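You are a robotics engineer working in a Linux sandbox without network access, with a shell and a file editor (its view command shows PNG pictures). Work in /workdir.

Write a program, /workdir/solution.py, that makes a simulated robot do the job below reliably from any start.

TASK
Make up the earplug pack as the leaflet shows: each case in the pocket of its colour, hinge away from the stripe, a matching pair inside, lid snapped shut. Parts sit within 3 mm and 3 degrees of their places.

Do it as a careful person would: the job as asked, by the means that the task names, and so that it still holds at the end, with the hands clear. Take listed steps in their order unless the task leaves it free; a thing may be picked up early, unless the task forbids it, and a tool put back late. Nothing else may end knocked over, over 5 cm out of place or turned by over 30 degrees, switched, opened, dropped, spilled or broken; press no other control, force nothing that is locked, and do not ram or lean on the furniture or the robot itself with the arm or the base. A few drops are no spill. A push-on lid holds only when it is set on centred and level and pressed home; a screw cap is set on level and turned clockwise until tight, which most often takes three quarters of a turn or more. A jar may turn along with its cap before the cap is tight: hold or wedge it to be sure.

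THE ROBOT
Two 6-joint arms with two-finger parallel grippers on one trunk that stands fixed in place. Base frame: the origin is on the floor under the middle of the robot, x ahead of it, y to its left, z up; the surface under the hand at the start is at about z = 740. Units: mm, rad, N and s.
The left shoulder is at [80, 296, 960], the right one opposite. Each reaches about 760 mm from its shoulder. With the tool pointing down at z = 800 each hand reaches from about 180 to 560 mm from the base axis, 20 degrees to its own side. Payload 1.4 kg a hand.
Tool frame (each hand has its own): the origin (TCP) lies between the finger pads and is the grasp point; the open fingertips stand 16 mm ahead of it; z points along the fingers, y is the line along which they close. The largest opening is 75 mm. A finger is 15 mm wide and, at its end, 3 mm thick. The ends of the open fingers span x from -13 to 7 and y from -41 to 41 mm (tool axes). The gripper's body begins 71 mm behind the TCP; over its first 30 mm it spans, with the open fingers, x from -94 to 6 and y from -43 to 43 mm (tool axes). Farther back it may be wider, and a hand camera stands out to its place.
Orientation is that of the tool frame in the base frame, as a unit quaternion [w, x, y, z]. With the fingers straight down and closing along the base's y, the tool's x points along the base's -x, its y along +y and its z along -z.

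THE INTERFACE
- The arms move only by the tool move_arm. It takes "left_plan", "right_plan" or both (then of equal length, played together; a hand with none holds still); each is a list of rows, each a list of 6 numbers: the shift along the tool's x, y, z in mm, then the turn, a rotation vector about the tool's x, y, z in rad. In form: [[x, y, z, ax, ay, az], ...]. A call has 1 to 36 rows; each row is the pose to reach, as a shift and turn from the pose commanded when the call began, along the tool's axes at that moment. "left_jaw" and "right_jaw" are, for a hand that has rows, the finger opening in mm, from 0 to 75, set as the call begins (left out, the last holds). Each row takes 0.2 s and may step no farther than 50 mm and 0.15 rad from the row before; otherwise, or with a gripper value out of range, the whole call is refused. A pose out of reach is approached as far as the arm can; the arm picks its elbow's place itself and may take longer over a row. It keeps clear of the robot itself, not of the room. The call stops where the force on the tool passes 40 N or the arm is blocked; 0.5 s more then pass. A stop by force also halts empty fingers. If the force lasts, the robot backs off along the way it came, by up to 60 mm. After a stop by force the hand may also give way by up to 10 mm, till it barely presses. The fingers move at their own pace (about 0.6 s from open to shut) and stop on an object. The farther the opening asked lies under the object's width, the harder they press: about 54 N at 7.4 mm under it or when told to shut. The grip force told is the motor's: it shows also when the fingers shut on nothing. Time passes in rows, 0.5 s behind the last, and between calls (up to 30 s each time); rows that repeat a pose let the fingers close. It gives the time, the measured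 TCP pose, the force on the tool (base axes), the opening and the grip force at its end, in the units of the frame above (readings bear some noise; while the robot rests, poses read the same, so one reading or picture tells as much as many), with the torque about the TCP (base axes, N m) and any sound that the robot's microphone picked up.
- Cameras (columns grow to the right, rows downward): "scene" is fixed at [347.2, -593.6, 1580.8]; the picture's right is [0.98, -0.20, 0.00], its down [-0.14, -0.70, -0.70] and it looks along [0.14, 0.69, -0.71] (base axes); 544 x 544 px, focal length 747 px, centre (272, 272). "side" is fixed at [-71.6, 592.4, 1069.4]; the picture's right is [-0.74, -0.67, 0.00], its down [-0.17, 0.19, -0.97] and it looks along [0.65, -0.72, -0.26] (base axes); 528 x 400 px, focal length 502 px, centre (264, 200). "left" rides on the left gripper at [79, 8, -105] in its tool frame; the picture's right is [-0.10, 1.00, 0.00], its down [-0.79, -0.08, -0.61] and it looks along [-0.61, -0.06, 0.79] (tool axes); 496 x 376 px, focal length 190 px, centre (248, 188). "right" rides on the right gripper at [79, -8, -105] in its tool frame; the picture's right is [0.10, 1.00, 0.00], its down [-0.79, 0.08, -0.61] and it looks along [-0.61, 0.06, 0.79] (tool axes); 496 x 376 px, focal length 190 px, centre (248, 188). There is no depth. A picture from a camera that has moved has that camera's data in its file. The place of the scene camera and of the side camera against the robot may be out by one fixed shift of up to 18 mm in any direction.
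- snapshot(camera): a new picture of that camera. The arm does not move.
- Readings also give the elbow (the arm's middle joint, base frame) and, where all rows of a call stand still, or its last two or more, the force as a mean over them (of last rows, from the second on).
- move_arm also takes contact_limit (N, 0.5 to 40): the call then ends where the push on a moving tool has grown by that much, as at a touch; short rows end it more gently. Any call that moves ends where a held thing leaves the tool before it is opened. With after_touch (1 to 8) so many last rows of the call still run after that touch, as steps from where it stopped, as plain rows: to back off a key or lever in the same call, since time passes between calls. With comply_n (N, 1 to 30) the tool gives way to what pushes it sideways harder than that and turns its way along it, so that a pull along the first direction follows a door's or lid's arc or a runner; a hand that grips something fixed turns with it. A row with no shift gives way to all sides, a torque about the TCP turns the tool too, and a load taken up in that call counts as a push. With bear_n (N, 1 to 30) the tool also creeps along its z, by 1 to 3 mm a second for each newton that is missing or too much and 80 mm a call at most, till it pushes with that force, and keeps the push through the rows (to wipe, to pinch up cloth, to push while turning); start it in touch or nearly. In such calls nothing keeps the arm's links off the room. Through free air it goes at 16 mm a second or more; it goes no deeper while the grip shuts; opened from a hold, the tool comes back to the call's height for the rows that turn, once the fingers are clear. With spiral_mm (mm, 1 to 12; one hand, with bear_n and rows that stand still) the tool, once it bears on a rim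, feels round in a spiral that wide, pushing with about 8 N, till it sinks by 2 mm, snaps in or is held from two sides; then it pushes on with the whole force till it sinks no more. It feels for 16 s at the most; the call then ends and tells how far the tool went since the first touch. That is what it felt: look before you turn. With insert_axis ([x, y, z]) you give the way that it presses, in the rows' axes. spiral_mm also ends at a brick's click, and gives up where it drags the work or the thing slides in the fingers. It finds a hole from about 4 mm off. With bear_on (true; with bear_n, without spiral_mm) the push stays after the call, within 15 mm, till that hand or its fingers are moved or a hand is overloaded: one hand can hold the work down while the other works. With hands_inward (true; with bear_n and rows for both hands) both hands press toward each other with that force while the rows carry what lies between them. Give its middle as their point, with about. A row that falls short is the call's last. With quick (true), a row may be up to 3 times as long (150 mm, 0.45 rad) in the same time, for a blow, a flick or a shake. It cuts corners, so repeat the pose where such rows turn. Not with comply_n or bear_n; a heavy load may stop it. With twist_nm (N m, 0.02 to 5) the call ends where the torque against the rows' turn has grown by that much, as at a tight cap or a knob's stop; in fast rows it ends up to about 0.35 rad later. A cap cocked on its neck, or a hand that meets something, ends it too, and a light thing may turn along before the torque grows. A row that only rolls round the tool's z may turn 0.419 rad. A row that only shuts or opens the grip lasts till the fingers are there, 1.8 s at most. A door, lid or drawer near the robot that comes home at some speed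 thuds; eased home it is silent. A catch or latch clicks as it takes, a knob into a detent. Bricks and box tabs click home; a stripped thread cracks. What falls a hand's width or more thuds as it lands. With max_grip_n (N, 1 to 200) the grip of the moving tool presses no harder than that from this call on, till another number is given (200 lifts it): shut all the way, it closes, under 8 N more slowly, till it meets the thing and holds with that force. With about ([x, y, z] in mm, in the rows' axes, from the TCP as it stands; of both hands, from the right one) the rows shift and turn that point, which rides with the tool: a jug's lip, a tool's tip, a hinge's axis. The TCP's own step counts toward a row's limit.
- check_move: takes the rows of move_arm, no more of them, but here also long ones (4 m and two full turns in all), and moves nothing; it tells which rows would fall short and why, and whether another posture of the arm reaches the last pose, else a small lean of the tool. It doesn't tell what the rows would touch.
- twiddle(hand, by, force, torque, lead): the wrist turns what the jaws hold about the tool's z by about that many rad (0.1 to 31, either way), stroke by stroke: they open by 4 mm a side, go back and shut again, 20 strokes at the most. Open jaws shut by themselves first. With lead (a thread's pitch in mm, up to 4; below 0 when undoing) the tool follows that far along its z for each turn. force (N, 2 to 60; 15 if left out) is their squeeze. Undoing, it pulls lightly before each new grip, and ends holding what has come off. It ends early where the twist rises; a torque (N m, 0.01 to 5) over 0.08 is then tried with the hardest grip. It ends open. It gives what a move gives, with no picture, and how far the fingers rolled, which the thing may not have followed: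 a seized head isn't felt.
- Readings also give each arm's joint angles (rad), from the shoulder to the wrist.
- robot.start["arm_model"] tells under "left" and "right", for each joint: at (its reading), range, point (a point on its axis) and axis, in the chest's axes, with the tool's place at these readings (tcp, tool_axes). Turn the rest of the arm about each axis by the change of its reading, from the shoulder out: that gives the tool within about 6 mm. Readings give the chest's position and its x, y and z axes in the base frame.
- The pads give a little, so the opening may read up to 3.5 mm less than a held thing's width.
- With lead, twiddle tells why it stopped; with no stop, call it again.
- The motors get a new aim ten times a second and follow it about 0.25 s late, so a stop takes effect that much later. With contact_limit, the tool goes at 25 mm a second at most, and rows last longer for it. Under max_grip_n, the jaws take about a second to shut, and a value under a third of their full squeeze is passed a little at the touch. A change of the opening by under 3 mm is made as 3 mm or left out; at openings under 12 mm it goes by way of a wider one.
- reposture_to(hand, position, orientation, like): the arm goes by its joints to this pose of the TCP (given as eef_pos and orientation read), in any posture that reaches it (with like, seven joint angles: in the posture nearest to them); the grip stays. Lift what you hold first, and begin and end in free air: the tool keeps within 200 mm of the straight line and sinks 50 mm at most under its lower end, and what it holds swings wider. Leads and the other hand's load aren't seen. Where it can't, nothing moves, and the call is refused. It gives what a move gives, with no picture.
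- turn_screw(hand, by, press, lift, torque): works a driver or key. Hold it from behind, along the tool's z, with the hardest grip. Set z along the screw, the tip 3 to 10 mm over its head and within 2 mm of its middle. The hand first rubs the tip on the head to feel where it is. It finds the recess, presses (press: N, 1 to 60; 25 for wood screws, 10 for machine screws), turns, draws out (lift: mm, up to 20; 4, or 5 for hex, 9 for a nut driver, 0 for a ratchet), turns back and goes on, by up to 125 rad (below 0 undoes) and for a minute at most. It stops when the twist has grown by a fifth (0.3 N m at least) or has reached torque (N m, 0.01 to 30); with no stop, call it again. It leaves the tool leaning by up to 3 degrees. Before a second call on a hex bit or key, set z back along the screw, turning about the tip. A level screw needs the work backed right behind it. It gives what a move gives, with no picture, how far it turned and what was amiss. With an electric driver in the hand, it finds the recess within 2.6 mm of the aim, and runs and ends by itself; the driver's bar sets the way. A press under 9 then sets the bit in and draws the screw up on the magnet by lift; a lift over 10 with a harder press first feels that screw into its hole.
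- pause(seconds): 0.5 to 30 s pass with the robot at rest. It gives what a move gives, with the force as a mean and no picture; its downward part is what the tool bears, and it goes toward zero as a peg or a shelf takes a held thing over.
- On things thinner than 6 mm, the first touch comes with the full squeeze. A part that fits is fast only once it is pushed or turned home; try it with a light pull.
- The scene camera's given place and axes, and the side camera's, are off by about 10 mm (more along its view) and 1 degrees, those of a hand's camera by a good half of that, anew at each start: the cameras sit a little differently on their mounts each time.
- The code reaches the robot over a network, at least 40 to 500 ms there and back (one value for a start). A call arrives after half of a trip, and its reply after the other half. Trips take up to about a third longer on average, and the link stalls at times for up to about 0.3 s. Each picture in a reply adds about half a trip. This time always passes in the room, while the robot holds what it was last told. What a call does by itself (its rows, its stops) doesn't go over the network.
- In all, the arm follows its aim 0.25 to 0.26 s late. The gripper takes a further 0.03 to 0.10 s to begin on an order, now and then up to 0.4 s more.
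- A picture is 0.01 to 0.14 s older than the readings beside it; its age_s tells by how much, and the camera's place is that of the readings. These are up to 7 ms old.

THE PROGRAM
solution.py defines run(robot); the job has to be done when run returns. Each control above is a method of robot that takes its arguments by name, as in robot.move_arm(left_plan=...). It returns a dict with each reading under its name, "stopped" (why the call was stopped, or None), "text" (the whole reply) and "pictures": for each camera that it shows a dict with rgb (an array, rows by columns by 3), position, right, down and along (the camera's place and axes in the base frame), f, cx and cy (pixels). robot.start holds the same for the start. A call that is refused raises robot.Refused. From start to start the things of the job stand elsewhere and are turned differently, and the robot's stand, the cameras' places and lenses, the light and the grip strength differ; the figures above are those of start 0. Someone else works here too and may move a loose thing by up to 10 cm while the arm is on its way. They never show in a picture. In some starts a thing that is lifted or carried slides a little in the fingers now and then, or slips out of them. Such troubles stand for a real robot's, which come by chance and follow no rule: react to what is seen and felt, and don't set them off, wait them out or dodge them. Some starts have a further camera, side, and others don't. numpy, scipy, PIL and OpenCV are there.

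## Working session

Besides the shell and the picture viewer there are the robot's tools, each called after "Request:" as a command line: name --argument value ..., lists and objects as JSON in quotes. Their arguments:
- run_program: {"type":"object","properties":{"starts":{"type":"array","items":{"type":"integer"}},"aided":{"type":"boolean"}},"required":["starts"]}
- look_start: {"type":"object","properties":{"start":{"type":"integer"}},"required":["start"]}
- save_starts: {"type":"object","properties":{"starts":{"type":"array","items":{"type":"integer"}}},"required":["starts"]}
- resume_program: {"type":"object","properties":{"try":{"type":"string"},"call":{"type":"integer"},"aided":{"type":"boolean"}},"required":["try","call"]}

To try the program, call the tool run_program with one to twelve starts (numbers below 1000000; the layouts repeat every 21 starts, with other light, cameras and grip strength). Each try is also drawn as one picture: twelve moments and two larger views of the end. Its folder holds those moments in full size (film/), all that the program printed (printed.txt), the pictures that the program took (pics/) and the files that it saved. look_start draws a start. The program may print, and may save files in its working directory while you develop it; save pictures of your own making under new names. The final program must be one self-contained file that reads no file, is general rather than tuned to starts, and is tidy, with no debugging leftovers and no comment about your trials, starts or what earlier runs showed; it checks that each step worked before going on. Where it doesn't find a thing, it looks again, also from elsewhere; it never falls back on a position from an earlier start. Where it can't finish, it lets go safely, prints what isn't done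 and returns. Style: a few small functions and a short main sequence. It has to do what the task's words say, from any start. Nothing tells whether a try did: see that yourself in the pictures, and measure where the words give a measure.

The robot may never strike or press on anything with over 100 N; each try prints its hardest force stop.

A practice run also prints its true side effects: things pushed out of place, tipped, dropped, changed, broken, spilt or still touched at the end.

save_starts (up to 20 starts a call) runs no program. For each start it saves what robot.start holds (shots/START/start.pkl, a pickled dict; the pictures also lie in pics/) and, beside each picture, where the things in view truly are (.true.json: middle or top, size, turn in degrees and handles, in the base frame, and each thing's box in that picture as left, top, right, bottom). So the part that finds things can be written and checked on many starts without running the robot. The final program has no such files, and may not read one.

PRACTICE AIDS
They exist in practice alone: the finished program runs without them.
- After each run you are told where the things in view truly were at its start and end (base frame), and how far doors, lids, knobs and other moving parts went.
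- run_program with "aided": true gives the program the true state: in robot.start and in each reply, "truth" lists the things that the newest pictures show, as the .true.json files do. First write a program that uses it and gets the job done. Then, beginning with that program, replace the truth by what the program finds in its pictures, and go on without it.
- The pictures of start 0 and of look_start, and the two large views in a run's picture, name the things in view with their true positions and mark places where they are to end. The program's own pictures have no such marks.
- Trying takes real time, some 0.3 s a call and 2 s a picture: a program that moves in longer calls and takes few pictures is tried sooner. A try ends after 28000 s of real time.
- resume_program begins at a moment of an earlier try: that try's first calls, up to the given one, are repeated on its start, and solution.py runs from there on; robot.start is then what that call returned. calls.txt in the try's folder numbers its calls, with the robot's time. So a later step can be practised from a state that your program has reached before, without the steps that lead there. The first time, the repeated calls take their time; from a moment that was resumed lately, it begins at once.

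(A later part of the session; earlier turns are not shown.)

Request:
run_program --starts '[1071,1072,1073,1074,1075,1076,1077,1078,1079,1080]' --aided true

```text
start 1071: the program ran to its end; ended at 1214 s after 805 calls; force stops 0; side effects: none; picture: runs/047_start1071/film.png
truly, at the start (base frame, mm): tinted case middle [535.0, 245.0, 756.0], turned -90.0 degrees; silicone plug middle [438.0, -28.0, 766.0], turned -90.0 degrees; silicone plug middle [438.0, 236.0, 766.0], turned -90.0 degrees; tinted case middle [535.0, -155.0, 756.0], turned -90.0 degrees; silicone plug middle [438.0, 140.0, 766.0], turned -90.0 degrees; silicone plug middle [438.0, -124.0, 766.0], turned -90.0 degrees; tinted case middle [535.0, 315.0, 756.0], turned -90.0 degrees; silicone plug middle [438.0, 188.0, 766.0], turned -90.0 degrees; silicone plug middle [438.0, 20.0, 766.0], turned -90.0 degrees; tinted case middle [535.0, -85.0, 756.0], turned -90.0 degrees; silicone plug middle [438.0, -76.0, 766.0], turned -90.0 degrees; silicone plug middle [438.0, 284.0, 766.0], turned -90.0 degrees; yellow pyjama top middle [480.0, -566.0, 768.0], its own corners (two of the hem, then the upper outer ends) [[417.0, -548.0, 742.0], [446.0, -635.0, 742.0], [476.0, -662.0, 741.0], [436.0, -483.0, 741.0]], the middle of its top edge [580.0, -586.0, 742.0], 20% lying open; green case lid middle [571.0, 315.0, 767.0], turned to 146.3 degrees (shut 0.0, open 170.0)
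truly, at the end (base frame, mm): tinted case middle [542.0, 163.0, 760.0], turned -90.0 degrees; silicone plug middle [543.0, 155.0, 763.0], turned -85.0 degrees; silicone plug middle [541.0, 173.0, 763.0], turned -90.0 degrees; tinted case middle [542.0, 108.0, 760.0], turned -90.0 degrees; silicone plug middle [542.0, 118.0, 763.0], turned -90.0 degrees; silicone plug middle [541.0, 101.0, 763.0], turned -82.0 degrees; tinted case middle [542.0, 53.0, 760.0], turned -90.0 degrees; silicone plug middle [542.0, 58.0, 763.0], turned -83.0 degrees; silicone plug middle [543.0, 43.0, 763.0], turned -91.0 degrees; tinted case middle [542.0, -2.0, 760.0], turned -90.0 degrees; silicone plug middle [542.0, -8.0, 763.0], turned -81.0 degrees; silicone plug middle [540.0, 4.0, 763.0], turned -82.0 degrees; blue case lid middle [578.0, -2.0, 772.0], turned to 145.2 degrees (shut 0.0, open 170.0); green case lid middle [578.0, 52.0, 771.0], turned to 146.1 degrees (shut 0.0, open 170.0); pack tray middle [538.0, 80.0, 755.0], turned -90.0 degrees; earplug board middle [509.0, 80.0, 751.0], turned -90.0 degrees
truly, parts that move: green case lid turns from 0 (shut) to 170 (open) degrees: 146.3 at the start, 17.9 to 151.1 on the way, 146.1 at the end; yellow case lid turns from 0 (shut) to 170 (open) degrees: 146.3 at the start, 21.6 to 148.7 on the way, 147 at the end; blue case lid turns from 0 (shut) to 170 (open) degrees: 146.3 at the start, 8.8 to 151.2 on the way, 145.2 at the end; red case lid turns from 0 (shut) to 170 (open) degrees: 146.3 at the start, 24.9 to 147.3 on the way, 145.9 at the end

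start 1072: the program ran to its end; ended at 1091 s after 656 calls; force stops 0; side effects: none; picture: runs/047_start1072/film.png
truly, at the start (base frame, mm): tinted case middle [535.0, 145.0, 756.0], turned -90.0 degrees; silicone plug middle [438.0, -128.0, 766.0], turned -90.0 degrees; silicone plug middle [438.0, 136.0, 766.0], turned -90.0 degrees; tinted case middle [535.0, -255.0, 756.0], turned -90.0 degrees; silicone plug middle [438.0, 40.0, 766.0], turned -90.0 degrees; silicone plug middle [438.0, -224.0, 766.0], turned -90.0 degrees; tinted case middle [535.0, 215.0, 756.0], turned -90.0 degrees; silicone plug middle [438.0, 88.0, 766.0], turned -90.0 degrees; silicone plug middle [438.0, -80.0, 766.0], turned -90.0 degrees; tinted case middle [535.0, -185.0, 756.0], turned -90.0 degrees; silicone plug middle [438.0, -176.0, 766.0], turned -90.0 degrees; silicone plug middle [438.0, 184.0, 766.0], turned -90.0 degrees; earplug board middle [510.0, -20.0, 751.0], turned -90.0 degrees; pack tray middle [540.0, -20.0, 755.0], turned -90.0 degrees; red case lid middle [571.0, 145.0, 767.0], turned to 146.3 degrees (shut 0.0, open 170.0); blue case lid middle [571.0, -185.0, 767.0], turned to 146.3 degrees (shut 0.0, open 170.0)
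truly, at the end (base frame, mm): tinted case middle [543.0, 62.0, 760.0], turned -90.0 degrees; silicone plug middle [543.0, 55.0, 763.0], turned -85.0 degrees; silicone plug middle [543.0, 69.0, 763.0], turned -85.0 degrees; tinted case middle [543.0, 8.0, 760.0], turned -90.0 degrees; silicone plug middle [545.0, 13.0, 763.0], turned -82.0 degrees; silicone plug middle [545.0, 0.0, 763.0], turned -83.0 degrees; tinted case middle [543.0, -47.0, 760.0], turned -90.0 degrees; silicone plug middle [542.0, -41.0, 763.0], turned -86.0 degrees; silicone plug middle [542.0, -53.0, 763.0], turned -82.0 degrees; tinted case middle [543.0, -103.0, 760.0], turned -90.0 degrees; silicone plug middle [545.0, -109.0, 763.0], turned -87.0 degrees; silicone plug middle [542.0, -97.0, 763.0], turned -89.0 degrees; blue case lid middle [578.0, -103.0, 772.0], turned to 144.8 degrees (shut 0.0, open 170.0); green case lid middle [579.0, -47.0, 772.0], turned to 145.9 degrees (shut 0.0, open 170.0); pack tray middle [539.0, -21.0, 755.0], turned -90.0 degrees; earplug board middle [509.0, -20.0, 751.0], turned -90.0 degrees
truly, parts that move: red case lid turns from 0 (shut) to 170 (open) degrees: 146.3 at the start, 24.4 to 147.3 on the way, 146 at the end; blue case lid turns from 0 (shut) to 170 (open) degrees: 146.3 at the start, 27 to 148.9 on the way, 144.8 at the end; yellow case lid turns from 0 (shut) to 170 (open) degrees: 146.3 at the start, 21.2 to 147.9 on the way, 146.8 at the end; green case lid turns from 0 (shut) to 170 (open) degrees: 146.3 at the start, 23.2 to 148.4 on the way, 145.9 at the end

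start 1073: the program ran to its end; ended at 1188 s after 655 calls; force stops 0; side effects: none; picture: runs/047_start1073/film.png
truly, at the start (base frame, mm): tinted case middle [535.0, 245.0, 756.0], turned -90.0 degrees; silicone plug middle [438.0, -28.0, 766.0], turned -90.0 degrees; silicone plug middle [438.0, 236.0, 766.0], turned -90.0 degrees; tinted case middle [535.0, -155.0, 756.0], turned -90.0 degrees; silicone plug middle [438.0, 140.0, 766.0], turned -90.0 degrees; silicone plug middle [438.0, -124.0, 766.0], turned -90.0 degrees; tinted case middle [535.0, 315.0, 756.0], turned -90.0 degrees; silicone plug middle [438.0, 188.0, 766.0], turned -90.0 degrees; silicone plug middle [438.0, 20.0, 766.0], turned -90.0 degrees; tinted case middle [535.0, -85.0, 756.0], turned -90.0 degrees; silicone plug middle [438.0, -76.0, 766.0], turned -90.0 degrees; silicone plug middle [438.0, 284.0, 766.0], turned -90.0 degrees; yellow pyjama top middle [480.0, -566.0, 768.0], its own corners (two of the hem, then the upper outer ends) [[417.0, -548.0, 742.0], [446.0, -635.0, 742.0], [476.0, -662.0, 741.0], [436.0, -484.0, 741.0]], the middle of its top edge [580.0, -588.0, 742.0], 20% lying open; earplug board middle [510.0, 80.0, 751.0], turned -90.0 degrees; pack tray middle [540.0, 80.0, 755.0], turned -90.0 degrees; red case lid middle [571.0, 245.0, 767.0], turned to 146.3 degrees (shut 0.0, open 170.0)
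truly, at the end (base frame, mm): tinted case middle [543.0, 163.0, 760.0], turned -90.0 degrees; silicone plug middle [543.0, 155.0, 763.0], turned -92.0 degrees; silicone plug middle [544.0, 168.0, 763.0], turned -85.0 degrees; tinted case middle [543.0, 107.0, 760.0], turned -90.0 degrees; silicone plug middle [545.0, 113.0, 763.0], turned -92.0 degrees; silicone plug middle [545.0, 101.0, 763.0], turned -89.0 degrees; tinted case middle [543.0, 53.0, 760.0], turned -90.0 degrees; silicone plug middle [543.0, 58.0, 763.0], turned -85.0 degrees; silicone plug middle [545.0, 43.0, 763.0], turned -90.0 degrees; tinted case middle [543.0, -2.0, 760.0], turned -90.0 degrees; silicone plug middle [544.0, 6.0, 763.0], turned -93.0 degrees; silicone plug middle [544.0, -6.0, 763.0], turned 87.0 degrees; blue case lid middle [579.0, -2.0, 772.0], turned to 144.8 degrees (shut 0.0, open 170.0); green case lid middle [579.0, 53.0, 771.0], turned to 146.0 degrees (shut 0.0, open 170.0); pack tray middle [539.0, 80.0, 755.0], turned -90.0 degrees; earplug board middle [510.0, 80.0, 751.0], turned -90.0 degrees
truly, parts that move: red case lid turns from 0 (shut) to 170 (open) degrees: 146.3 at the start, 30.2 to 147.2 on the way, 146.7 at the end; yellow case lid turns from 0 (shut) to 170 (open) degrees: 146.3 at the start, 30.9 to 148 on the way, 147 at the end; green case lid turns from 0 (shut) to 170 (open) degrees: 146.3 at the start, 29.1 to 148.5 on the way, 146 at the end; blue case lid turns from 0 (shut) to 170 (open) degrees: 146.3 at the start, 13.2 to 148.8 on the way, 144.8 at the end

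start 1074: the program ran to its end; ended at 1047 s after 605 calls; force stops 0; side effects: none; picture: runs/047_start1074/film.png
truly, at the start (base frame, mm): tinted case middle [535.0, 195.0, 756.0], turned -90.0 degrees; silicone plug middle [438.0, -78.0, 766.0], turned -90.0 degrees; silicone plug middle [438.0, 186.0, 766.0], turned -90.0 degrees; tinted case middle [535.0, -205.0, 756.0], turned -90.0 degrees; silicone plug middle [438.0, 90.0, 766.0], turned -90.0 degrees; silicone plug middle [438.0, -174.0, 766.0], turned -90.0 degrees; tinted case middle [535.0, 265.0, 756.0], turned -90.0 degrees; silicone plug middle [438.0, 138.0, 766.0], turned -90.0 degrees; silicone plug middle [438.0, -30.0, 766.0], turned -90.0 degrees; tinted case middle [535.0, -135.0, 756.0], turned -90.0 degrees; silicone plug middle [438.0, -126.0, 766.0], turned -90.0 degrees; silicone plug middle [438.0, 234.0, 766.0], turned -90.0 degrees; yellow pyjama top middle [480.0, -616.0, 768.0], its own corners (two of the hem, then the upper outer ends) [[417.0, -598.0, 742.0], [446.0, -685.0, 742.0], [476.0, -712.0, 741.0], [436.0, -534.0, 741.0]], the middle of its top edge [580.0, -637.0, 742.0], 20% lying open; earplug board middle [510.0, 30.0, 751.0], turned -90.0 degrees; red case lid middle [571.0, 195.0, 767.0], turned to 146.3 degrees (shut 0.0, open 170.0); pack tray middle [540.0, 30.0, 755.0], turned -90.0 degrees
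truly, at the end (base frame, mm): tinted case middle [543.0, 112.0, 760.0], turned -90.0 degrees; silicone plug middle [543.0, 108.0, 763.0], turned -94.0 degrees; silicone plug middle [543.0, 122.0, 763.0], turned -89.0 degrees; tinted case middle [543.0, 57.0, 760.0], turned -90.0 degrees; silicone plug middle [541.0, 63.0, 763.0], turned -85.0 degrees; silicone plug middle [542.0, 51.0, 763.0], turned -85.0 degrees; tinted case middle [543.0, 2.0, 760.0], turned -90.0 degrees; silicone plug middle [542.0, 8.0, 763.0], turned -81.0 degrees; silicone plug middle [542.0, -6.0, 763.0], turned -82.0 degrees; tinted case middle [543.0, -53.0, 760.0], turned -90.0 degrees; silicone plug middle [542.0, -59.0, 763.0], turned -86.0 degrees; silicone plug middle [543.0, -47.0, 763.0], turned -90.0 degrees; blue case lid middle [579.0, -53.0, 772.0], turned to 145.2 degrees (shut 0.0, open 170.0); green case lid middle [579.0, 2.0, 771.0], turned to 146.4 degrees (shut 0.0, open 170.0); pack tray middle [539.0, 30.0, 755.0], turned -90.0 degrees; earplug board middle [510.0, 30.0, 751.0], turned -90.0 degrees
truly, parts that move: red case lid turns from 0 (shut) to 170 (open) degrees: 146.3 at the start, 24.7 to 147.1 on the way, 146.7 at the end; yellow case lid turns from 0 (shut) to 170 (open) degrees: 146.3 at the start, 18.6 to 147.9 on the way, 146.8 at the end; blue case lid turns from 0 (shut) to 170 (open) degrees: 146.3 at the start, 24.1 to 148.8 on the way, 145.2 at the end; green case lid turns from 0 (shut) to 170 (open) degrees: 146.3 at the start, 18.5 to 148.4 on the way, 146.4 at the end

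start 1075: the program ran to its end; ended at 1102 s after 597 calls; force stops 0; side effects: none; picture: runs/047_start1075/film.png
truly, at the start (base frame, mm): tinted case middle [535.0, 95.0, 756.0], turned -90.0 degrees; silicone plug middle [438.0, -178.0, 766.0], turned -90.0 degrees; silicone plug middle [438.0, 86.0, 766.0], turned -90.0 degrees; tinted case middle [535.0, -305.0, 756.0], turned -90.0 degrees; silicone plug middle [438.0, -10.0, 766.0], turned -90.0 degrees; silicone plug middle [438.0, -274.0, 766.0], turned -90.0 degrees; tinted case middle [535.0, 165.0, 756.0], turned -90.0 degrees; silicone plug middle [438.0, 38.0, 766.0], turned -90.0 degrees; silicone plug middle [438.0, -130.0, 766.0], turned -90.0 degrees; tinted case middle [535.0, -235.0, 756.0], turned -90.0 degrees; silicone plug middle [438.0, -226.0, 766.0], turned -90.0 degrees; silicone plug middle [438.0, 134.0, 766.0], turned -90.0 degrees; earplug board middle [510.0, -70.0, 751.0], turned -90.0 degrees; blue case lid middle [571.0, -235.0, 767.0], turned to 146.3 degrees (shut 0.0, open 170.0); pack tray middle [540.0, -70.0, 755.0], turned -90.0 degrees; yellow case lid middle [571.0, -305.0, 767.0], turned to 146.3 degrees (shut 0.0, open 170.0)
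truly, at the end (base frame, mm): tinted case middle [543.0, 12.0, 760.0], turned -90.0 degrees; silicone plug middle [544.0, 3.0, 763.0], turned -91.0 degrees; silicone plug middle [543.0, 17.0, 763.0], turned -90.0 degrees; tinted case middle [543.0, -43.0, 760.0], turned -90.0 degrees; silicone plug middle [542.0, -36.0, 763.0], turned -86.0 degrees; silicone plug middle [544.0, -50.0, 763.0], turned -83.0 degrees; tinted case middle [543.0, -98.0, 760.0], turned -90.0 degrees; silicone plug middle [542.0, -88.0, 763.0], turned -90.0 degrees; silicone plug middle [542.0, -104.0, 763.0], turned -83.0 degrees; tinted case middle [543.0, -152.0, 760.0], turned -90.0 degrees; silicone plug middle [542.0, -162.0, 763.0], turned -92.0 degrees; silicone plug middle [543.0, -147.0, 763.0], turned -87.0 degrees; blue case lid middle [579.0, -152.0, 772.0], turned to 144.8 degrees (shut 0.0, open 170.0); green case lid middle [579.0, -98.0, 772.0], turned to 145.9 degrees (shut 0.0, open 170.0); pack tray middle [539.0, -70.0, 755.0], turned -90.0 degrees; earplug board middle [510.0, -70.0, 751.0], turned -90.0 degrees
truly, parts that move: blue case lid turns from 0 (shut) to 170 (open) degrees: 146.3 at the start, 29.9 to 148.9 on the way, 144.8 at the end; yellow case lid turns from 0 (shut) to 170 (open) degrees: 146.3 at the start, 22 to 147.9 on the way, 146.8 at the end; red case lid turns from 0 (shut) to 170 (open) degrees: 146.3 at the start, 17.6 to 147.4 on the way, 146.3 at the end; green case lid turns from 0 (shut) to 170 (open) degrees: 146.3 at the start, 30.3 to 148.6 on the way, 145.9 at the end

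start 1076: the program ran to its end; ended at 1181 s after 719 calls; force stops 0; side effects: none; picture: runs/047_start1076/film.png
truly, at the start (base frame, mm): tinted case middle [535.0, 195.0, 756.0], turned -90.0 degrees; silicone plug middle [438.0, -78.0, 766.0], turned -90.0 degrees; silicone plug middle [438.0, 186.0, 766.0], turned -90.0 degrees; tinted case middle [535.0, -205.0, 756.0], turned -90.0 degrees; silicone plug middle [438.0, 90.0, 766.0], turned -90.0 degrees; silicone plug middle [438.0, -174.0, 766.0], turned -90.0 degrees; tinted case middle [535.0, 265.0, 756.0], turned -90.0 degrees; silicone plug middle [438.0, 138.0, 766.0], turned -90.0 degrees; silicone plug middle [438.0, -30.0, 766.0], turned -90.0 degrees; tinted case middle [535.0, -135.0, 756.0], turned -90.0 degrees; silicone plug middle [438.0, -126.0, 766.0], turned -90.0 degrees; silicone plug middle [438.0, 234.0, 766.0], turned -90.0 degrees; blue case lid middle [571.0, -135.0, 767.0], turned to 146.3 degrees (shut 0.0, open 170.0); earplug board middle [510.0, 30.0, 751.0], turned -90.0 degrees; yellow case lid middle [571.0, -205.0, 767.0], turned to 146.3 degrees (shut 0.0, open 170.0); pack tray middle [540.0, 30.0, 755.0], turned -90.0 degrees
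truly, at the end (base frame, mm): tinted case middle [543.0, 112.0, 760.0], turned -90.0 degrees; silicone plug middle [544.0, 103.0, 763.0], turned -93.0 degrees; silicone plug middle [545.0, 118.0, 763.0], turned -85.0 degrees; tinted case middle [543.0, 58.0, 760.0], turned -90.0 degrees; silicone plug middle [543.0, 64.0, 763.0], turned -84.0 degrees; silicone plug middle [544.0, 50.0, 763.0], turned -83.0 degrees; tinted case middle [543.0, 3.0, 760.0], turned -90.0 degrees; silicone plug middle [543.0, 8.0, 763.0], turned -85.0 degrees; silicone plug middle [543.0, -4.0, 763.0], turned -83.0 degrees; tinted case middle [543.0, -51.0, 760.0], turned -90.0 degrees; silicone plug middle [544.0, -58.0, 763.0], turned -84.0 degrees; silicone plug middle [543.0, -45.0, 763.0], turned -87.0 degrees; blue case lid middle [578.0, -51.0, 772.0], turned to 144.8 degrees (shut 0.0, open 170.0); green case lid middle [579.0, 3.0, 772.0], turned to 145.8 degrees (shut 0.0, open 170.0); pack tray middle [539.0, 31.0, 755.0], turned -90.0 degrees; earplug board middle [509.0, 30.0, 751.0], turned -90.0 degrees
truly, parts that move: blue case lid turns from 0 (shut) to 170 (open) degrees: 146.3 at the start, 29.5 to 148.7 on the way, 144.8 at the end; yellow case lid turns from 0 (shut) to 170 (open) degrees: 146.3 at the start, 19.3 to 147.8 on the way, 147.1 at the end; red case lid turns from 0 (shut) to 170 (open) degrees: 146.3 at the start, 33.2 to 147.1 on the way, 146.8 at the end; green case lid turns from 0 (shut) to 170 (open) degrees: 146.3 at the start, 16.4 to 148.5 on the way, 145.8 at the end

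start 1077: the program ran to its end; ended at 1276 s after 674 calls; force stops 0; side effects: none; picture: runs/047_start1077/film.png
truly, at the start (base frame, mm): tinted case middle [535.0, 195.0, 756.0], turned -90.0 degrees; silicone plug middle [438.0, -78.0, 766.0], turned -90.0 degrees; silicone plug middle [438.0, 186.0, 766.0], turned -90.0 degrees; tinted case middle [535.0, -205.0, 756.0], turned -90.0 degrees; silicone plug middle [438.0, 90.0, 766.0], turned -90.0 degrees; silicone plug middle [438.0, -174.0, 766.0], turned -90.0 degrees; tinted case middle [535.0, 265.0, 756.0], turned -90.0 degrees; silicone plug middle [438.0, 138.0, 766.0], turned -90.0 degrees; silicone plug middle [438.0, -30.0, 766.0], turned -90.0 degrees; tinted case middle [535.0, -135.0, 756.0], turned -90.0 degrees; silicone plug middle [438.0, -126.0, 766.0], turned -90.0 degrees; silicone plug middle [438.0, 234.0, 766.0], turned -90.0 degrees; red case lid middle [571.0, 195.0, 767.0], turned to 146.3 degrees (shut 0.0, open 170.0); green case lid middle [571.0, 265.0, 767.0], turned to 146.3 degrees (shut 0.0, open 170.0); earplug board middle [510.0, 30.0, 751.0], turned -90.0 degrees; pack tray middle [540.0, 30.0, 755.0], turned -90.0 degrees
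truly, at the end (base frame, mm): tinted case middle [543.0, 113.0, 760.0], turned -90.0 degrees; silicone plug middle [543.0, 106.0, 763.0], turned -85.0 degrees; silicone plug middle [543.0, 118.0, 763.0], turned -88.0 degrees; tinted case middle [543.0, 58.0, 760.0], turned -90.0 degrees; silicone plug middle [543.0, 68.0, 763.0], turned -90.0 degrees; silicone plug middle [544.0, 48.0, 763.0], turned -89.0 degrees; tinted case middle [543.0, 2.0, 760.0], turned -90.0 degrees; silicone plug middle [544.0, 8.0, 763.0], turned -88.0 degrees; silicone plug middle [544.0, -6.0, 763.0], turned -84.0 degrees; tinted case middle [542.0, -52.0, 760.0], turned -90.0 degrees; silicone plug middle [542.0, -61.0, 763.0], turned -90.0 degrees; silicone plug middle [542.0, -47.0, 763.0], turned -83.0 degrees; blue case lid middle [578.0, -52.0, 772.0], turned to 144.8 degrees (shut 0.0, open 170.0); green case lid middle [578.0, 2.0, 771.0], turned to 146.1 degrees (shut 0.0, open 170.0); pack tray middle [538.0, 30.0, 755.0], turned -90.0 degrees; earplug board middle [509.0, 30.0, 751.0], turned -90.0 degrees
truly, parts that move: red case lid turns from 0 (shut) to 170 (open) degrees: 146.3 at the start, 36.6 to 147.6 on the way, 146.8 at the end; green case lid turns from 0 (shut) to 170 (open) degrees: 146.3 at the start, 20.7 to 148.5 on the way, 146.1 at the end; yellow case lid turns from 0 (shut) to 170 (open) degrees: 146.3 at the start, 25.6 to 147.9 on the way, 146.8 at the end; blue case lid turns from 0 (shut) to 170 (open) degrees: 146.3 at the start, 21.7 to 148.8 on the way, 144.8 at the end

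start 1078: the program ran to its end; ended at 1133 s after 617 calls; force stops 0; side effects: none; picture: runs/047_start1078/film.png
truly, at the start (base frame, mm): tinted case middle [535.0, 195.0, 756.0], turned -90.0 degrees; silicone plug middle [438.0, -78.0, 766.0], turned -90.0 degrees; silicone plug middle [438.0, 186.0, 766.0], turned -90.0 degrees; tinted case middle [535.0, -205.0, 756.0], turned -90.0 degrees; silicone plug middle [438.0, 90.0, 766.0], turned -90.0 degrees; silicone plug middle [438.0, -174.0, 766.0], turned -90.0 degrees; tinted case middle [535.0, 265.0, 756.0], turned -90.0 degrees; silicone plug middle [438.0, 138.0, 766.0], turned -90.0 degrees; silicone plug middle [438.0, -30.0, 766.0], turned -90.0 degrees; tinted case middle [535.0, -135.0, 756.0], turned -90.0 degrees; silicone plug middle [438.0, -126.0, 766.0], turned -90.0 degrees; silicone plug middle [438.0, 234.0, 766.0], turned -90.0 degrees; yellow pyjama top middle [479.0, -617.0, 769.0], its own corners (two of the hem, then the upper outer ends) [[417.0, -598.0, 742.0], [445.0, -686.0, 742.0], [476.0, -713.0, 741.0], [438.0, -533.0, 741.0]], the middle of its top edge [580.0, -637.0, 742.0], 21% lying open; green case lid middle [571.0, 265.0, 767.0], turned to 146.3 degrees (shut 0.0, open 170.0); folded pyjama top middle [647.0, -490.0, 782.0], turned 75.0 degrees
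truly, at the end (base frame, mm): tinted case middle [543.0, 112.0, 760.0], turned -90.0 degrees; silicone plug middle [543.0, 105.0, 763.0], turned -84.0 degrees; silicone plug middle [542.0, 117.0, 763.0], turned -87.0 degrees; tinted case middle [543.0, 58.0, 760.0], turned -90.0 degrees; silicone plug middle [543.0, 65.0, 763.0], turned -84.0 degrees; silicone plug middle [544.0, 51.0, 763.0], turned -83.0 degrees; tinted case middle [543.0, 3.0, 760.0], turned -90.0 degrees; silicone plug middle [544.0, 12.0, 763.0], turned -90.0 degrees; silicone plug middle [542.0, -4.0, 763.0], turned -86.0 degrees; tinted case middle [543.0, -52.0, 760.0], turned -90.0 degrees; silicone plug middle [543.0, -59.0, 763.0], turned -83.0 degrees; silicone plug middle [542.0, -47.0, 763.0], turned -85.0 degrees; blue case lid middle [579.0, -53.0, 772.0], turned to 144.8 degrees (shut 0.0, open 170.0); green case lid middle [579.0, 3.0, 771.0], turned to 146.5 degrees (shut 0.0, open 170.0); pack tray middle [539.0, 30.0, 755.0], turned -90.0 degrees; earplug board middle [510.0, 30.0, 751.0], turned -90.0 degrees
truly, parts that move: green case lid turns from 0 (shut) to 170 (open) degrees: 146.3 at the start, 20.4 to 148.4 on the way, 146.5 at the end; yellow case lid turns from 0 (shut) to 170 (open) degrees: 146.3 at the start, 17.7 to 147.9 on the way, 146.9 at the end; blue case lid turns from 0 (shut) to 170 (open) degrees: 146.3 at the start, 22.6 to 148.8 on the way, 144.8 at the end; red case lid turns from 0 (shut) to 170 (open) degrees: 146.3 at the start, 25.8 to 147.4 on the way, 146 at the end

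start 1079: the program ran to its end; ended at 1239 s after 666 calls; force stops 0; side effects: none; picture: runs/047_start1079/film.png
truly, at the start (base frame, mm): tinted case middle [535.0, 195.0, 756.0], turned -90.0 degrees; silicone plug middle [438.0, -78.0, 766.0], turned -90.0 degrees; silicone plug middle [438.0, 186.0, 766.0], turned -90.0 degrees; tinted case middle [535.0, -205.0, 756.0], turned -90.0 degrees; silicone plug middle [438.0, 90.0, 766.0], turned -90.0 degrees; silicone plug middle [438.0, -174.0, 766.0], turned -90.0 degrees; tinted case middle [535.0, 265.0, 756.0], turned -90.0 degrees; silicone plug middle [438.0, 138.0, 766.0], turned -90.0 degrees; silicone plug middle [438.0, -30.0, 766.0], turned -90.0 degrees; tinted case middle [535.0, -135.0, 756.0], turned -90.0 degrees; silicone plug middle [438.0, -126.0, 766.0], turned -90.0 degrees; silicone plug middle [438.0, 234.0, 766.0], turned -90.0 degrees; red case lid middle [571.0, 195.0, 767.0], turned to 146.3 degrees (shut 0.0, open 170.0); green case lid middle [571.0, 265.0, 767.0], turned to 146.3 degrees (shut 0.0, open 170.0); earplug board middle [510.0, 30.0, 751.0], turned -90.0 degrees; pack tray middle [540.0, 30.0, 755.0], turned -90.0 degrees
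truly, at the end (base frame, mm): tinted case middle [543.0, 111.0, 760.0], turned -91.0 degrees; silicone plug middle [543.0, 102.0, 763.0], turned -91.0 degrees; silicone plug middle [543.0, 115.0, 763.0], turned -86.0 degrees; tinted case middle [543.0, 57.0, 760.0], turned -90.0 degrees; silicone plug middle [543.0, 62.0, 763.0], turned -87.0 degrees; silicone plug middle [545.0, 48.0, 763.0], turned -92.0 degrees; tinted case middle [543.0, 1.0, 760.0], turned -90.0 degrees; silicone plug middle [544.0, 4.0, 763.0], turned -91.0 degrees; silicone plug middle [544.0, -7.0, 763.0], turned -91.0 degrees; tinted case middle [543.0, -53.0, 760.0], turned -90.0 degrees; silicone plug middle [543.0, -60.0, 763.0], turned -84.0 degrees; silicone plug middle [543.0, -46.0, 763.0], turned -84.0 degrees; blue case lid middle [578.0, -53.0, 772.0], turned to 145.0 degrees (shut 0.0, open 170.0); green case lid middle [579.0, 1.0, 772.0], turned to 145.9 degrees (shut 0.0, open 170.0); pack tray middle [539.0, 29.0, 755.0], turned -90.0 degrees; yellow case lid middle [579.0, 57.0, 771.0], turned to 146.9 degrees (shut 0.0, open 170.0)
truly, parts that move: red case lid turns from 0 (shut) to 170 (open) degrees: 146.3 at the start, 24.1 to 147.4 on the way, 145.9 at the end; green case lid turns from 0 (shut) to 170 (open) degrees: 146.3 at the start, 14.2 to 148.7 on the way, 145.9 at the end; yellow case lid turns from 0 (shut) to 170 (open) degrees: 146.3 at the start, 26.5 to 148.1 on the way, 146.9 at the end; blue case lid turns from 0 (shut) to 170 (open) degrees: 146.3 at the start, 31.1 to 149 on the way, 145 at the end

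start 1080: the program ran to its end; ended at 1055 s after 640 calls; force stops 0; side effects: none; picture: runs/047_start1080/film.png
truly, at the start (base frame, mm): tinted case middle [535.0, 195.0, 756.0], turned -90.0 degrees; silicone plug middle [438.0, -78.0, 766.0], turned -90.0 degrees; silicone plug middle [438.0, 186.0, 766.0], turned -90.0 degrees; tinted case middle [535.0, -205.0, 756.0], turned -90.0 degrees; silicone plug middle [438.0, 90.0, 766.0], turned -90.0 degrees; silicone plug middle [438.0, -174.0, 766.0], turned -90.0 degrees; tinted case middle [535.0, 265.0, 756.0], turned -90.0 degrees; silicone plug middle [438.0, 138.0, 766.0], turned -90.0 degrees; silicone plug middle [438.0, -30.0, 766.0], turned -90.0 degrees; tinted case middle [535.0, -135.0, 756.0], turned -90.0 degrees; silicone plug middle [438.0, -126.0, 766.0], turned -90.0 degrees; silicone plug middle [438.0, 234.0, 766.0], turned -90.0 degrees; red case lid middle [571.0, 195.0, 767.0], turned to 146.3 degrees (shut 0.0, open 170.0); green case lid middle [571.0, 265.0, 767.0], turned to 146.3 degrees (shut 0.0, open 170.0); earplug board middle [510.0, 30.0, 751.0], turned -90.0 degrees; yellow pyjama top middle [479.0, -616.0, 768.0], its own corners (two of the hem, then the upper outer ends) [[417.0, -598.0, 742.0], [445.0, -686.0, 742.0], [476.0, -713.0, 741.0], [436.0, -533.0, 741.0]], the middle of its top edge [579.0, -639.0, 754.0], 20% lying open
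truly, at the end (base frame, mm): tinted case middle [544.0, 112.0, 760.0], turned -90.0 degrees; silicone plug middle [545.0, 104.0, 763.0], turned -83.0 degrees; silicone plug middle [546.0, 116.0, 763.0], turned -87.0 degrees; tinted case middle [543.0, 57.0, 760.0], turned -90.0 degrees; silicone plug middle [544.0, 63.0, 763.0], turned -82.0 degrees; silicone plug middle [544.0, 49.0, 763.0], turned -82.0 degrees; tinted case middle [543.0, 2.0, 760.0], turned -89.0 degrees; silicone plug middle [542.0, 8.0, 763.0], turned -82.0 degrees; silicone plug middle [543.0, -7.0, 763.0], turned -88.0 degrees; tinted case middle [543.0, -52.0, 760.0], turned -90.0 degrees; silicone plug middle [544.0, -60.0, 763.0], turned -88.0 degrees; silicone plug middle [543.0, -47.0, 763.0], turned -87.0 degrees; blue case lid middle [579.0, -52.0, 772.0], turned to 144.8 degrees (shut 0.0, open 170.0); green case lid middle [579.0, 3.0, 771.0], turned to 146.7 degrees (shut 0.0, open 170.0); pack tray middle [539.0, 30.0, 755.0], turned -90.0 degrees; earplug board middle [510.0, 30.0, 751.0], turned -90.0 degrees
truly, parts that move: red case lid turns from 0 (shut) to 170 (open) degrees: 146.3 at the start, 31 to 156.7 on the way, 154.5 at the end; green case lid turns from 0 (shut) to 170 (open) degrees: 146.3 at the start, 22 to 148.3 on the way, 146.7 at the end; yellow case lid turns from 0 (shut) to 170 (open) degrees: 146.3 at the start, 24.4 to 147.8 on the way, 146.7 at the end; blue case lid turns from 0 (shut) to 170 (open) degrees: 146.3 at the start, 30.8 to 148.7 on the way, 144.8 at the end
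```

```bash
cd /workdir && ls && cat e25.py && cat build.sh && ls runs | tail -15
```

```text
__pycache__
base0.py
base1.py
build.sh
c2.py
cams.pkl
dev.py
e1.py
e10.py
e11.py
e12.py
e13.py
e14.py
e15.py
e16.py
e17.py
e18.py
e19.py
e2.py
e20.py
e21.py
e22.py
e23.py
e24.py
e25.py
e3.py
e4.py
e5.py
e6.py
e7.py
e8.py
e9.py
ed1.py
hooks.py
incase.pkl
kin.py
la.py
lead.py
mont.py
off.py
old
old_p6.py
p1_geom.py
p2_shapes.py
p3_view.py
p4_find.py
p5_arm.py
p6_hand.py
p7_task.py
pic.py
pics
pl.py
runs
shots
show.py
sm.py
solution.py
start0
t1.py
t10.py
t11.py
t12.py
t13.py
t14.py
t15.py
t2.py
t20.py
t21.py
t22.py
t23.py
t24.py
t25.py
t26.py
t27.py
t28.py
t29.py
t3.py
t30.py
t31.py
t32.py
t33.py
t34.py
t35.py
t36.py
t37.py
t38.py
t39.py
t4.py
t40.py
t41.py
t42.py
t43.py
t44.py
t45.py
t46.py
t47.py
t48.py
t49.py
t5.py
t50.py
t51.py
t52.py
t53.py
t54.py
t55.py
t56.py
t57.py
t58.py
t59.py
t6.py
t60.py
t61.py
t62.py
t63.py
t64.py
t65.py
t66.py
t67.py
t68.py
t69.py
t7.py
t8.py
t9.py
tt.py
v
v1.py
# lid sweep variants: forward to about 30 degrees, truth, back again
VARIANTS = {"A": {}, "D": dict(pre=6), "E": dict(pre=1.8), "B": dict(rate=0.5), "C": dict(rate=2), "F": dict(opening=0), "G": dict(opening=19), "H": dict(rate=0.28)}
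def vpath(case, lean, pre=3.5, rate=1, opening=14):
    outward = np.exp(1j * lean)
    run_up = LID_REACH * np.exp(1j * (np.pi - LID_OPEN)) + outward * np.array([7 - 19j, 6 - 16j, 4.5 - 13j, 2.5 - 9.5j, -5.5j, -3 - 1.5j])
    sweep = (LID_REACH - pre) * np.exp(1j * np.linspace(np.radians(39), lean + np.radians(81), 14)) - 2
    tips = np.append(run_up, sweep) - 10j * outward
    carry_on = abs(tips[-1] + 2) * np.exp(1j * np.linspace(np.angle(tips[-1] + 2), np.radians(162), 8)[1:]) - 2
    tips = np.append(tips, carry_on)[:22]
    s = np.linspace(0, 21, int(21 * rate) + 1)
    tips = np.interp(s, np.arange(22), tips.real) + 1j * np.interp(s, np.arange(22), tips.imag)
    return [case.pose @ pose(HINGE + (tip.real, 0, tip.imag), hand_axes(lean)) for tip in tips]
def peek(arm, tag, **k):
    arm.robot.snapshot(camera=arm.side)
    _LOG.append(dict(peek=tag, n=_T["calls"], truth=_T["truth"], tips=arm.tips, **k))
def run(robot):
    scene = Scene()
    arms = [Arm(robot, "left", scene), Arm(robot, "right", scene)]
    for arm in arms: attempt(survey, arms, arm)
    for step, colour in product((seat_case, fill_case), COLOURS): attempt(step, arms, colour)
    count = int(robot.start["left_eef_pos"][0] * 10 + robot.start["right_eef_pos"][1] * 10); names = list(VARIANTS)
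    for k, colour in enumerate(COLOURS):
        case = scene.cases[colour]; case.pose = scene.pocket(colour)
        arm, path = plan_lid(arms, case); lean = np.arctan2(path[0][0, 2], -path[0][2, 2])
        rise(arm, OVER_LIDS + 3); travel(arm, path[0], OVER_LIDS, opening=14)
        try:
            arm.look(); arm.go(shifted(path[0], [1, 0, 10]), pace=8); arm.look(); arm.go(path[0], pace=4)
            for rep in range(6):
                count += 1; name = names[count % len(names)]; V = VARIANTS[name]
                if abs(arm.opening - V.get("opening", 14)) > 2: arm.set_fingers(V.get("opening", 14))
                settle(arm, lambda: (arm.look(), path[0])[1], weights_for((2, 2, 2)))
                p = vpath(case, lean, **V)
                peek(arm, "before", k=k, name=name)
                arm.trace(p[1:], touching=True); peek(arm, "after", k=k, name=name)
                arm.trace(vpath(case, lean, pre=V.get("pre", 3.5))[-2::-1], touching=True)
        except Trouble as e: note("TROUBLE in reps", e)
        arm.go(at_height(shifted(path[0], [1, 0, 0]), OVER_LIDS), pace=8)
        arm.go(shifted(arm.tips, [-60, 0, 0])); arm.look(); peek(arm, "end", k=k, name="")
#!/bin/sh
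# ./build.sh [final] : concatenates the parts into solution.py
cd /workdir
cat p1_geom.py p2_shapes.py p3_view.py p4_find.py p5_arm.py p6_hand.py p7_task.py > solution.py
[ "$1" = final ] || cat $1 hooks.py >> solution.py
python -m py_compile solution.py
046_start1066
046_start1067
046_start1068
046_start1069
046_start1070
047_start1071
047_start1072
047_start1073
047_start1074
047_start1075
047_start1076
047_start1077
047_start1078
047_start1079
047_start1080
```

```bash
cd /workdir && wc -l p*.py hooks.py && cat t67.py && cat sm.py
```

```text
   63 p1_geom.py
  116 p2_shapes.py
  199 p3_view.py
  219 p4_find.py
  255 p5_arm.py
  233 p6_hand.py
  276 p7_task.py
    6 pic.py
   21 pl.py
  117 hooks.py
 1505 total
"""state of every case at: release (fill), and the end; and the lid's pieces"""
from show import *
import re
def snap(T,B):
    out={}
    for u in T or []:
        if u['name']=='pack tray': out['tray']=np.r_[np.subtract(u['centre'],B)[:2]-[30,0],u['yaw']+90]
    for c in [u for u in T or [] if u['name']=='tinted case']:
        cb=np.array(c['centre'])-B
        if abs(cb[0]-35)>4 or abs(cb[1])>90: continue
        k=3-int(round((cb[1]+82.5)/55));o=np.array([35,POCKET_YS[k]])
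        ps=sorted(([*(np.subtract(u['centre'],B)[:2]-o),(u['yaw']+180)%180-90,u['tilt']] for u in T if u['name']=='silicone plug' and np.abs(np.subtract(u['centre'],c['centre'])[:2]).max()<15 and u['centre'][2]-c['centre'][2]<4.5),key=lambda p:-p[1])
        out['c',k]=np.r_[cb[:2]-o,c['yaw']+90]
        if len(ps)==2: out[k]=np.array(ps,float)
    return out
def course(run):
    L=load(run);B=[np.array(u['centre']) for d in L for u in d.get('truth') or [] if u['name']=='earplug board'][0]
    return [(d.get('look') or d['n'],d.get('peek'),snap(d['truth'],B),d['tips']) for d in L if 'look' in d or 'peek' in d]
def marks(run):
    n=0;o=[]
    for l in open(f'runs/{run}/log.txt'):
        m=re.match(r' *(\d+) ',l)
        if m: n=int(m.group(1))
        if l[0].isupper(): o.append((n,l.split()))
    return o
def runs(pres): return [f.split('/')[-2] for p in pres for f in sorted(glob.glob(f'runs/{p}*/log.pkl'))]
fmt=lambda P:' '.join('(%2d %4.1f %2d%s)'%(p[0],p[1],p[2],' r%d'%p[3] if p[3]>5 else '') for p in P)
if __name__=='__main__':
  A=[];Z=[]
  for run in runs(sys.argv[1:]):
    C=course(run);M=marks(run);first=[n for n,w in M if w[0]=='PLAN_LID'][0];ok=True
    for k in range(4):
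        n0=[n for n,w in M if w[0]=='LET_GO' and w[2:4]==[COLOURS[k],'pair']][-1]
        tp=[t for n,_,s,t in C if n<=n0][-1];h=[s for n,_,s,t in C if n<=n0][-1]
        a=[s for n,_,s,t in C if n>n0 and k in s][0];b=[s for n,_,s,t in C if n<=first and k in s][-1];e=[s for n,_,s,t in C if k in s][-1]
        err=np.hypot(e[k][:,0]-e['c',k][0],e[k][:,1]-e['c',k][1]-[6.75,-6.75]);bad=(err>3)|(np.abs(e[k][:,2])>3.4);ok&=not bad.any()
        A.append([a[k],b[k],e[k]]);Z.append([a['c',k],b['c',k],e['c',k]])
        print(run[-4:],k,'z%.1f r%4.1f'%(tp[2,3],np.degrees(tp[2,1])),fmt(a[k]),'|',fmt(b[k]) if (a[k]!=b[k]).any() else '=','|',fmt(e[k]),'c',a['c',k][:2],e['c',k][:2],'BAD' if bad.any() else '')
  A=np.array(A);Z=np.array(Z)
  for i,t in enumerate(('release','before lids','end')): print(t,'x %.1f±%.1f'%(A[:,i,:,0].mean(),A[:,i,:,0].std()),'y',A[:,i,:,1].mean(0),A[:,i,:,1].std(0),'yaw %.1f±%.1f'%(A[:,i,:,2].mean(),A[:,i,:,2].std()),'rolled',(A[:,i,:,3]>20).sum(),'case',Z[:,i].mean(0),Z[:,i].std(0))
"""short summary of runs: python sm.py 017"""
import sys,glob,re
for f in sorted(glob.glob(f'/workdir/runs/{sys.argv[1]}*/log.txt')):
    t=open(f).read().split('\n');n=0;o=[]
    for l in t:
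        m=re.match(r' *(\d+) ',l)
        if m: n=m.group(1)
        if l.startswith('TROUBLE in'): o.append(f'{n}:{l[11:][:110]}')
        if 'Error' in l or 'Refused' in l: o.append(l[:100])
    print(f.split('/')[-2],n,'calls');[print('    ',x) for x in o]
```

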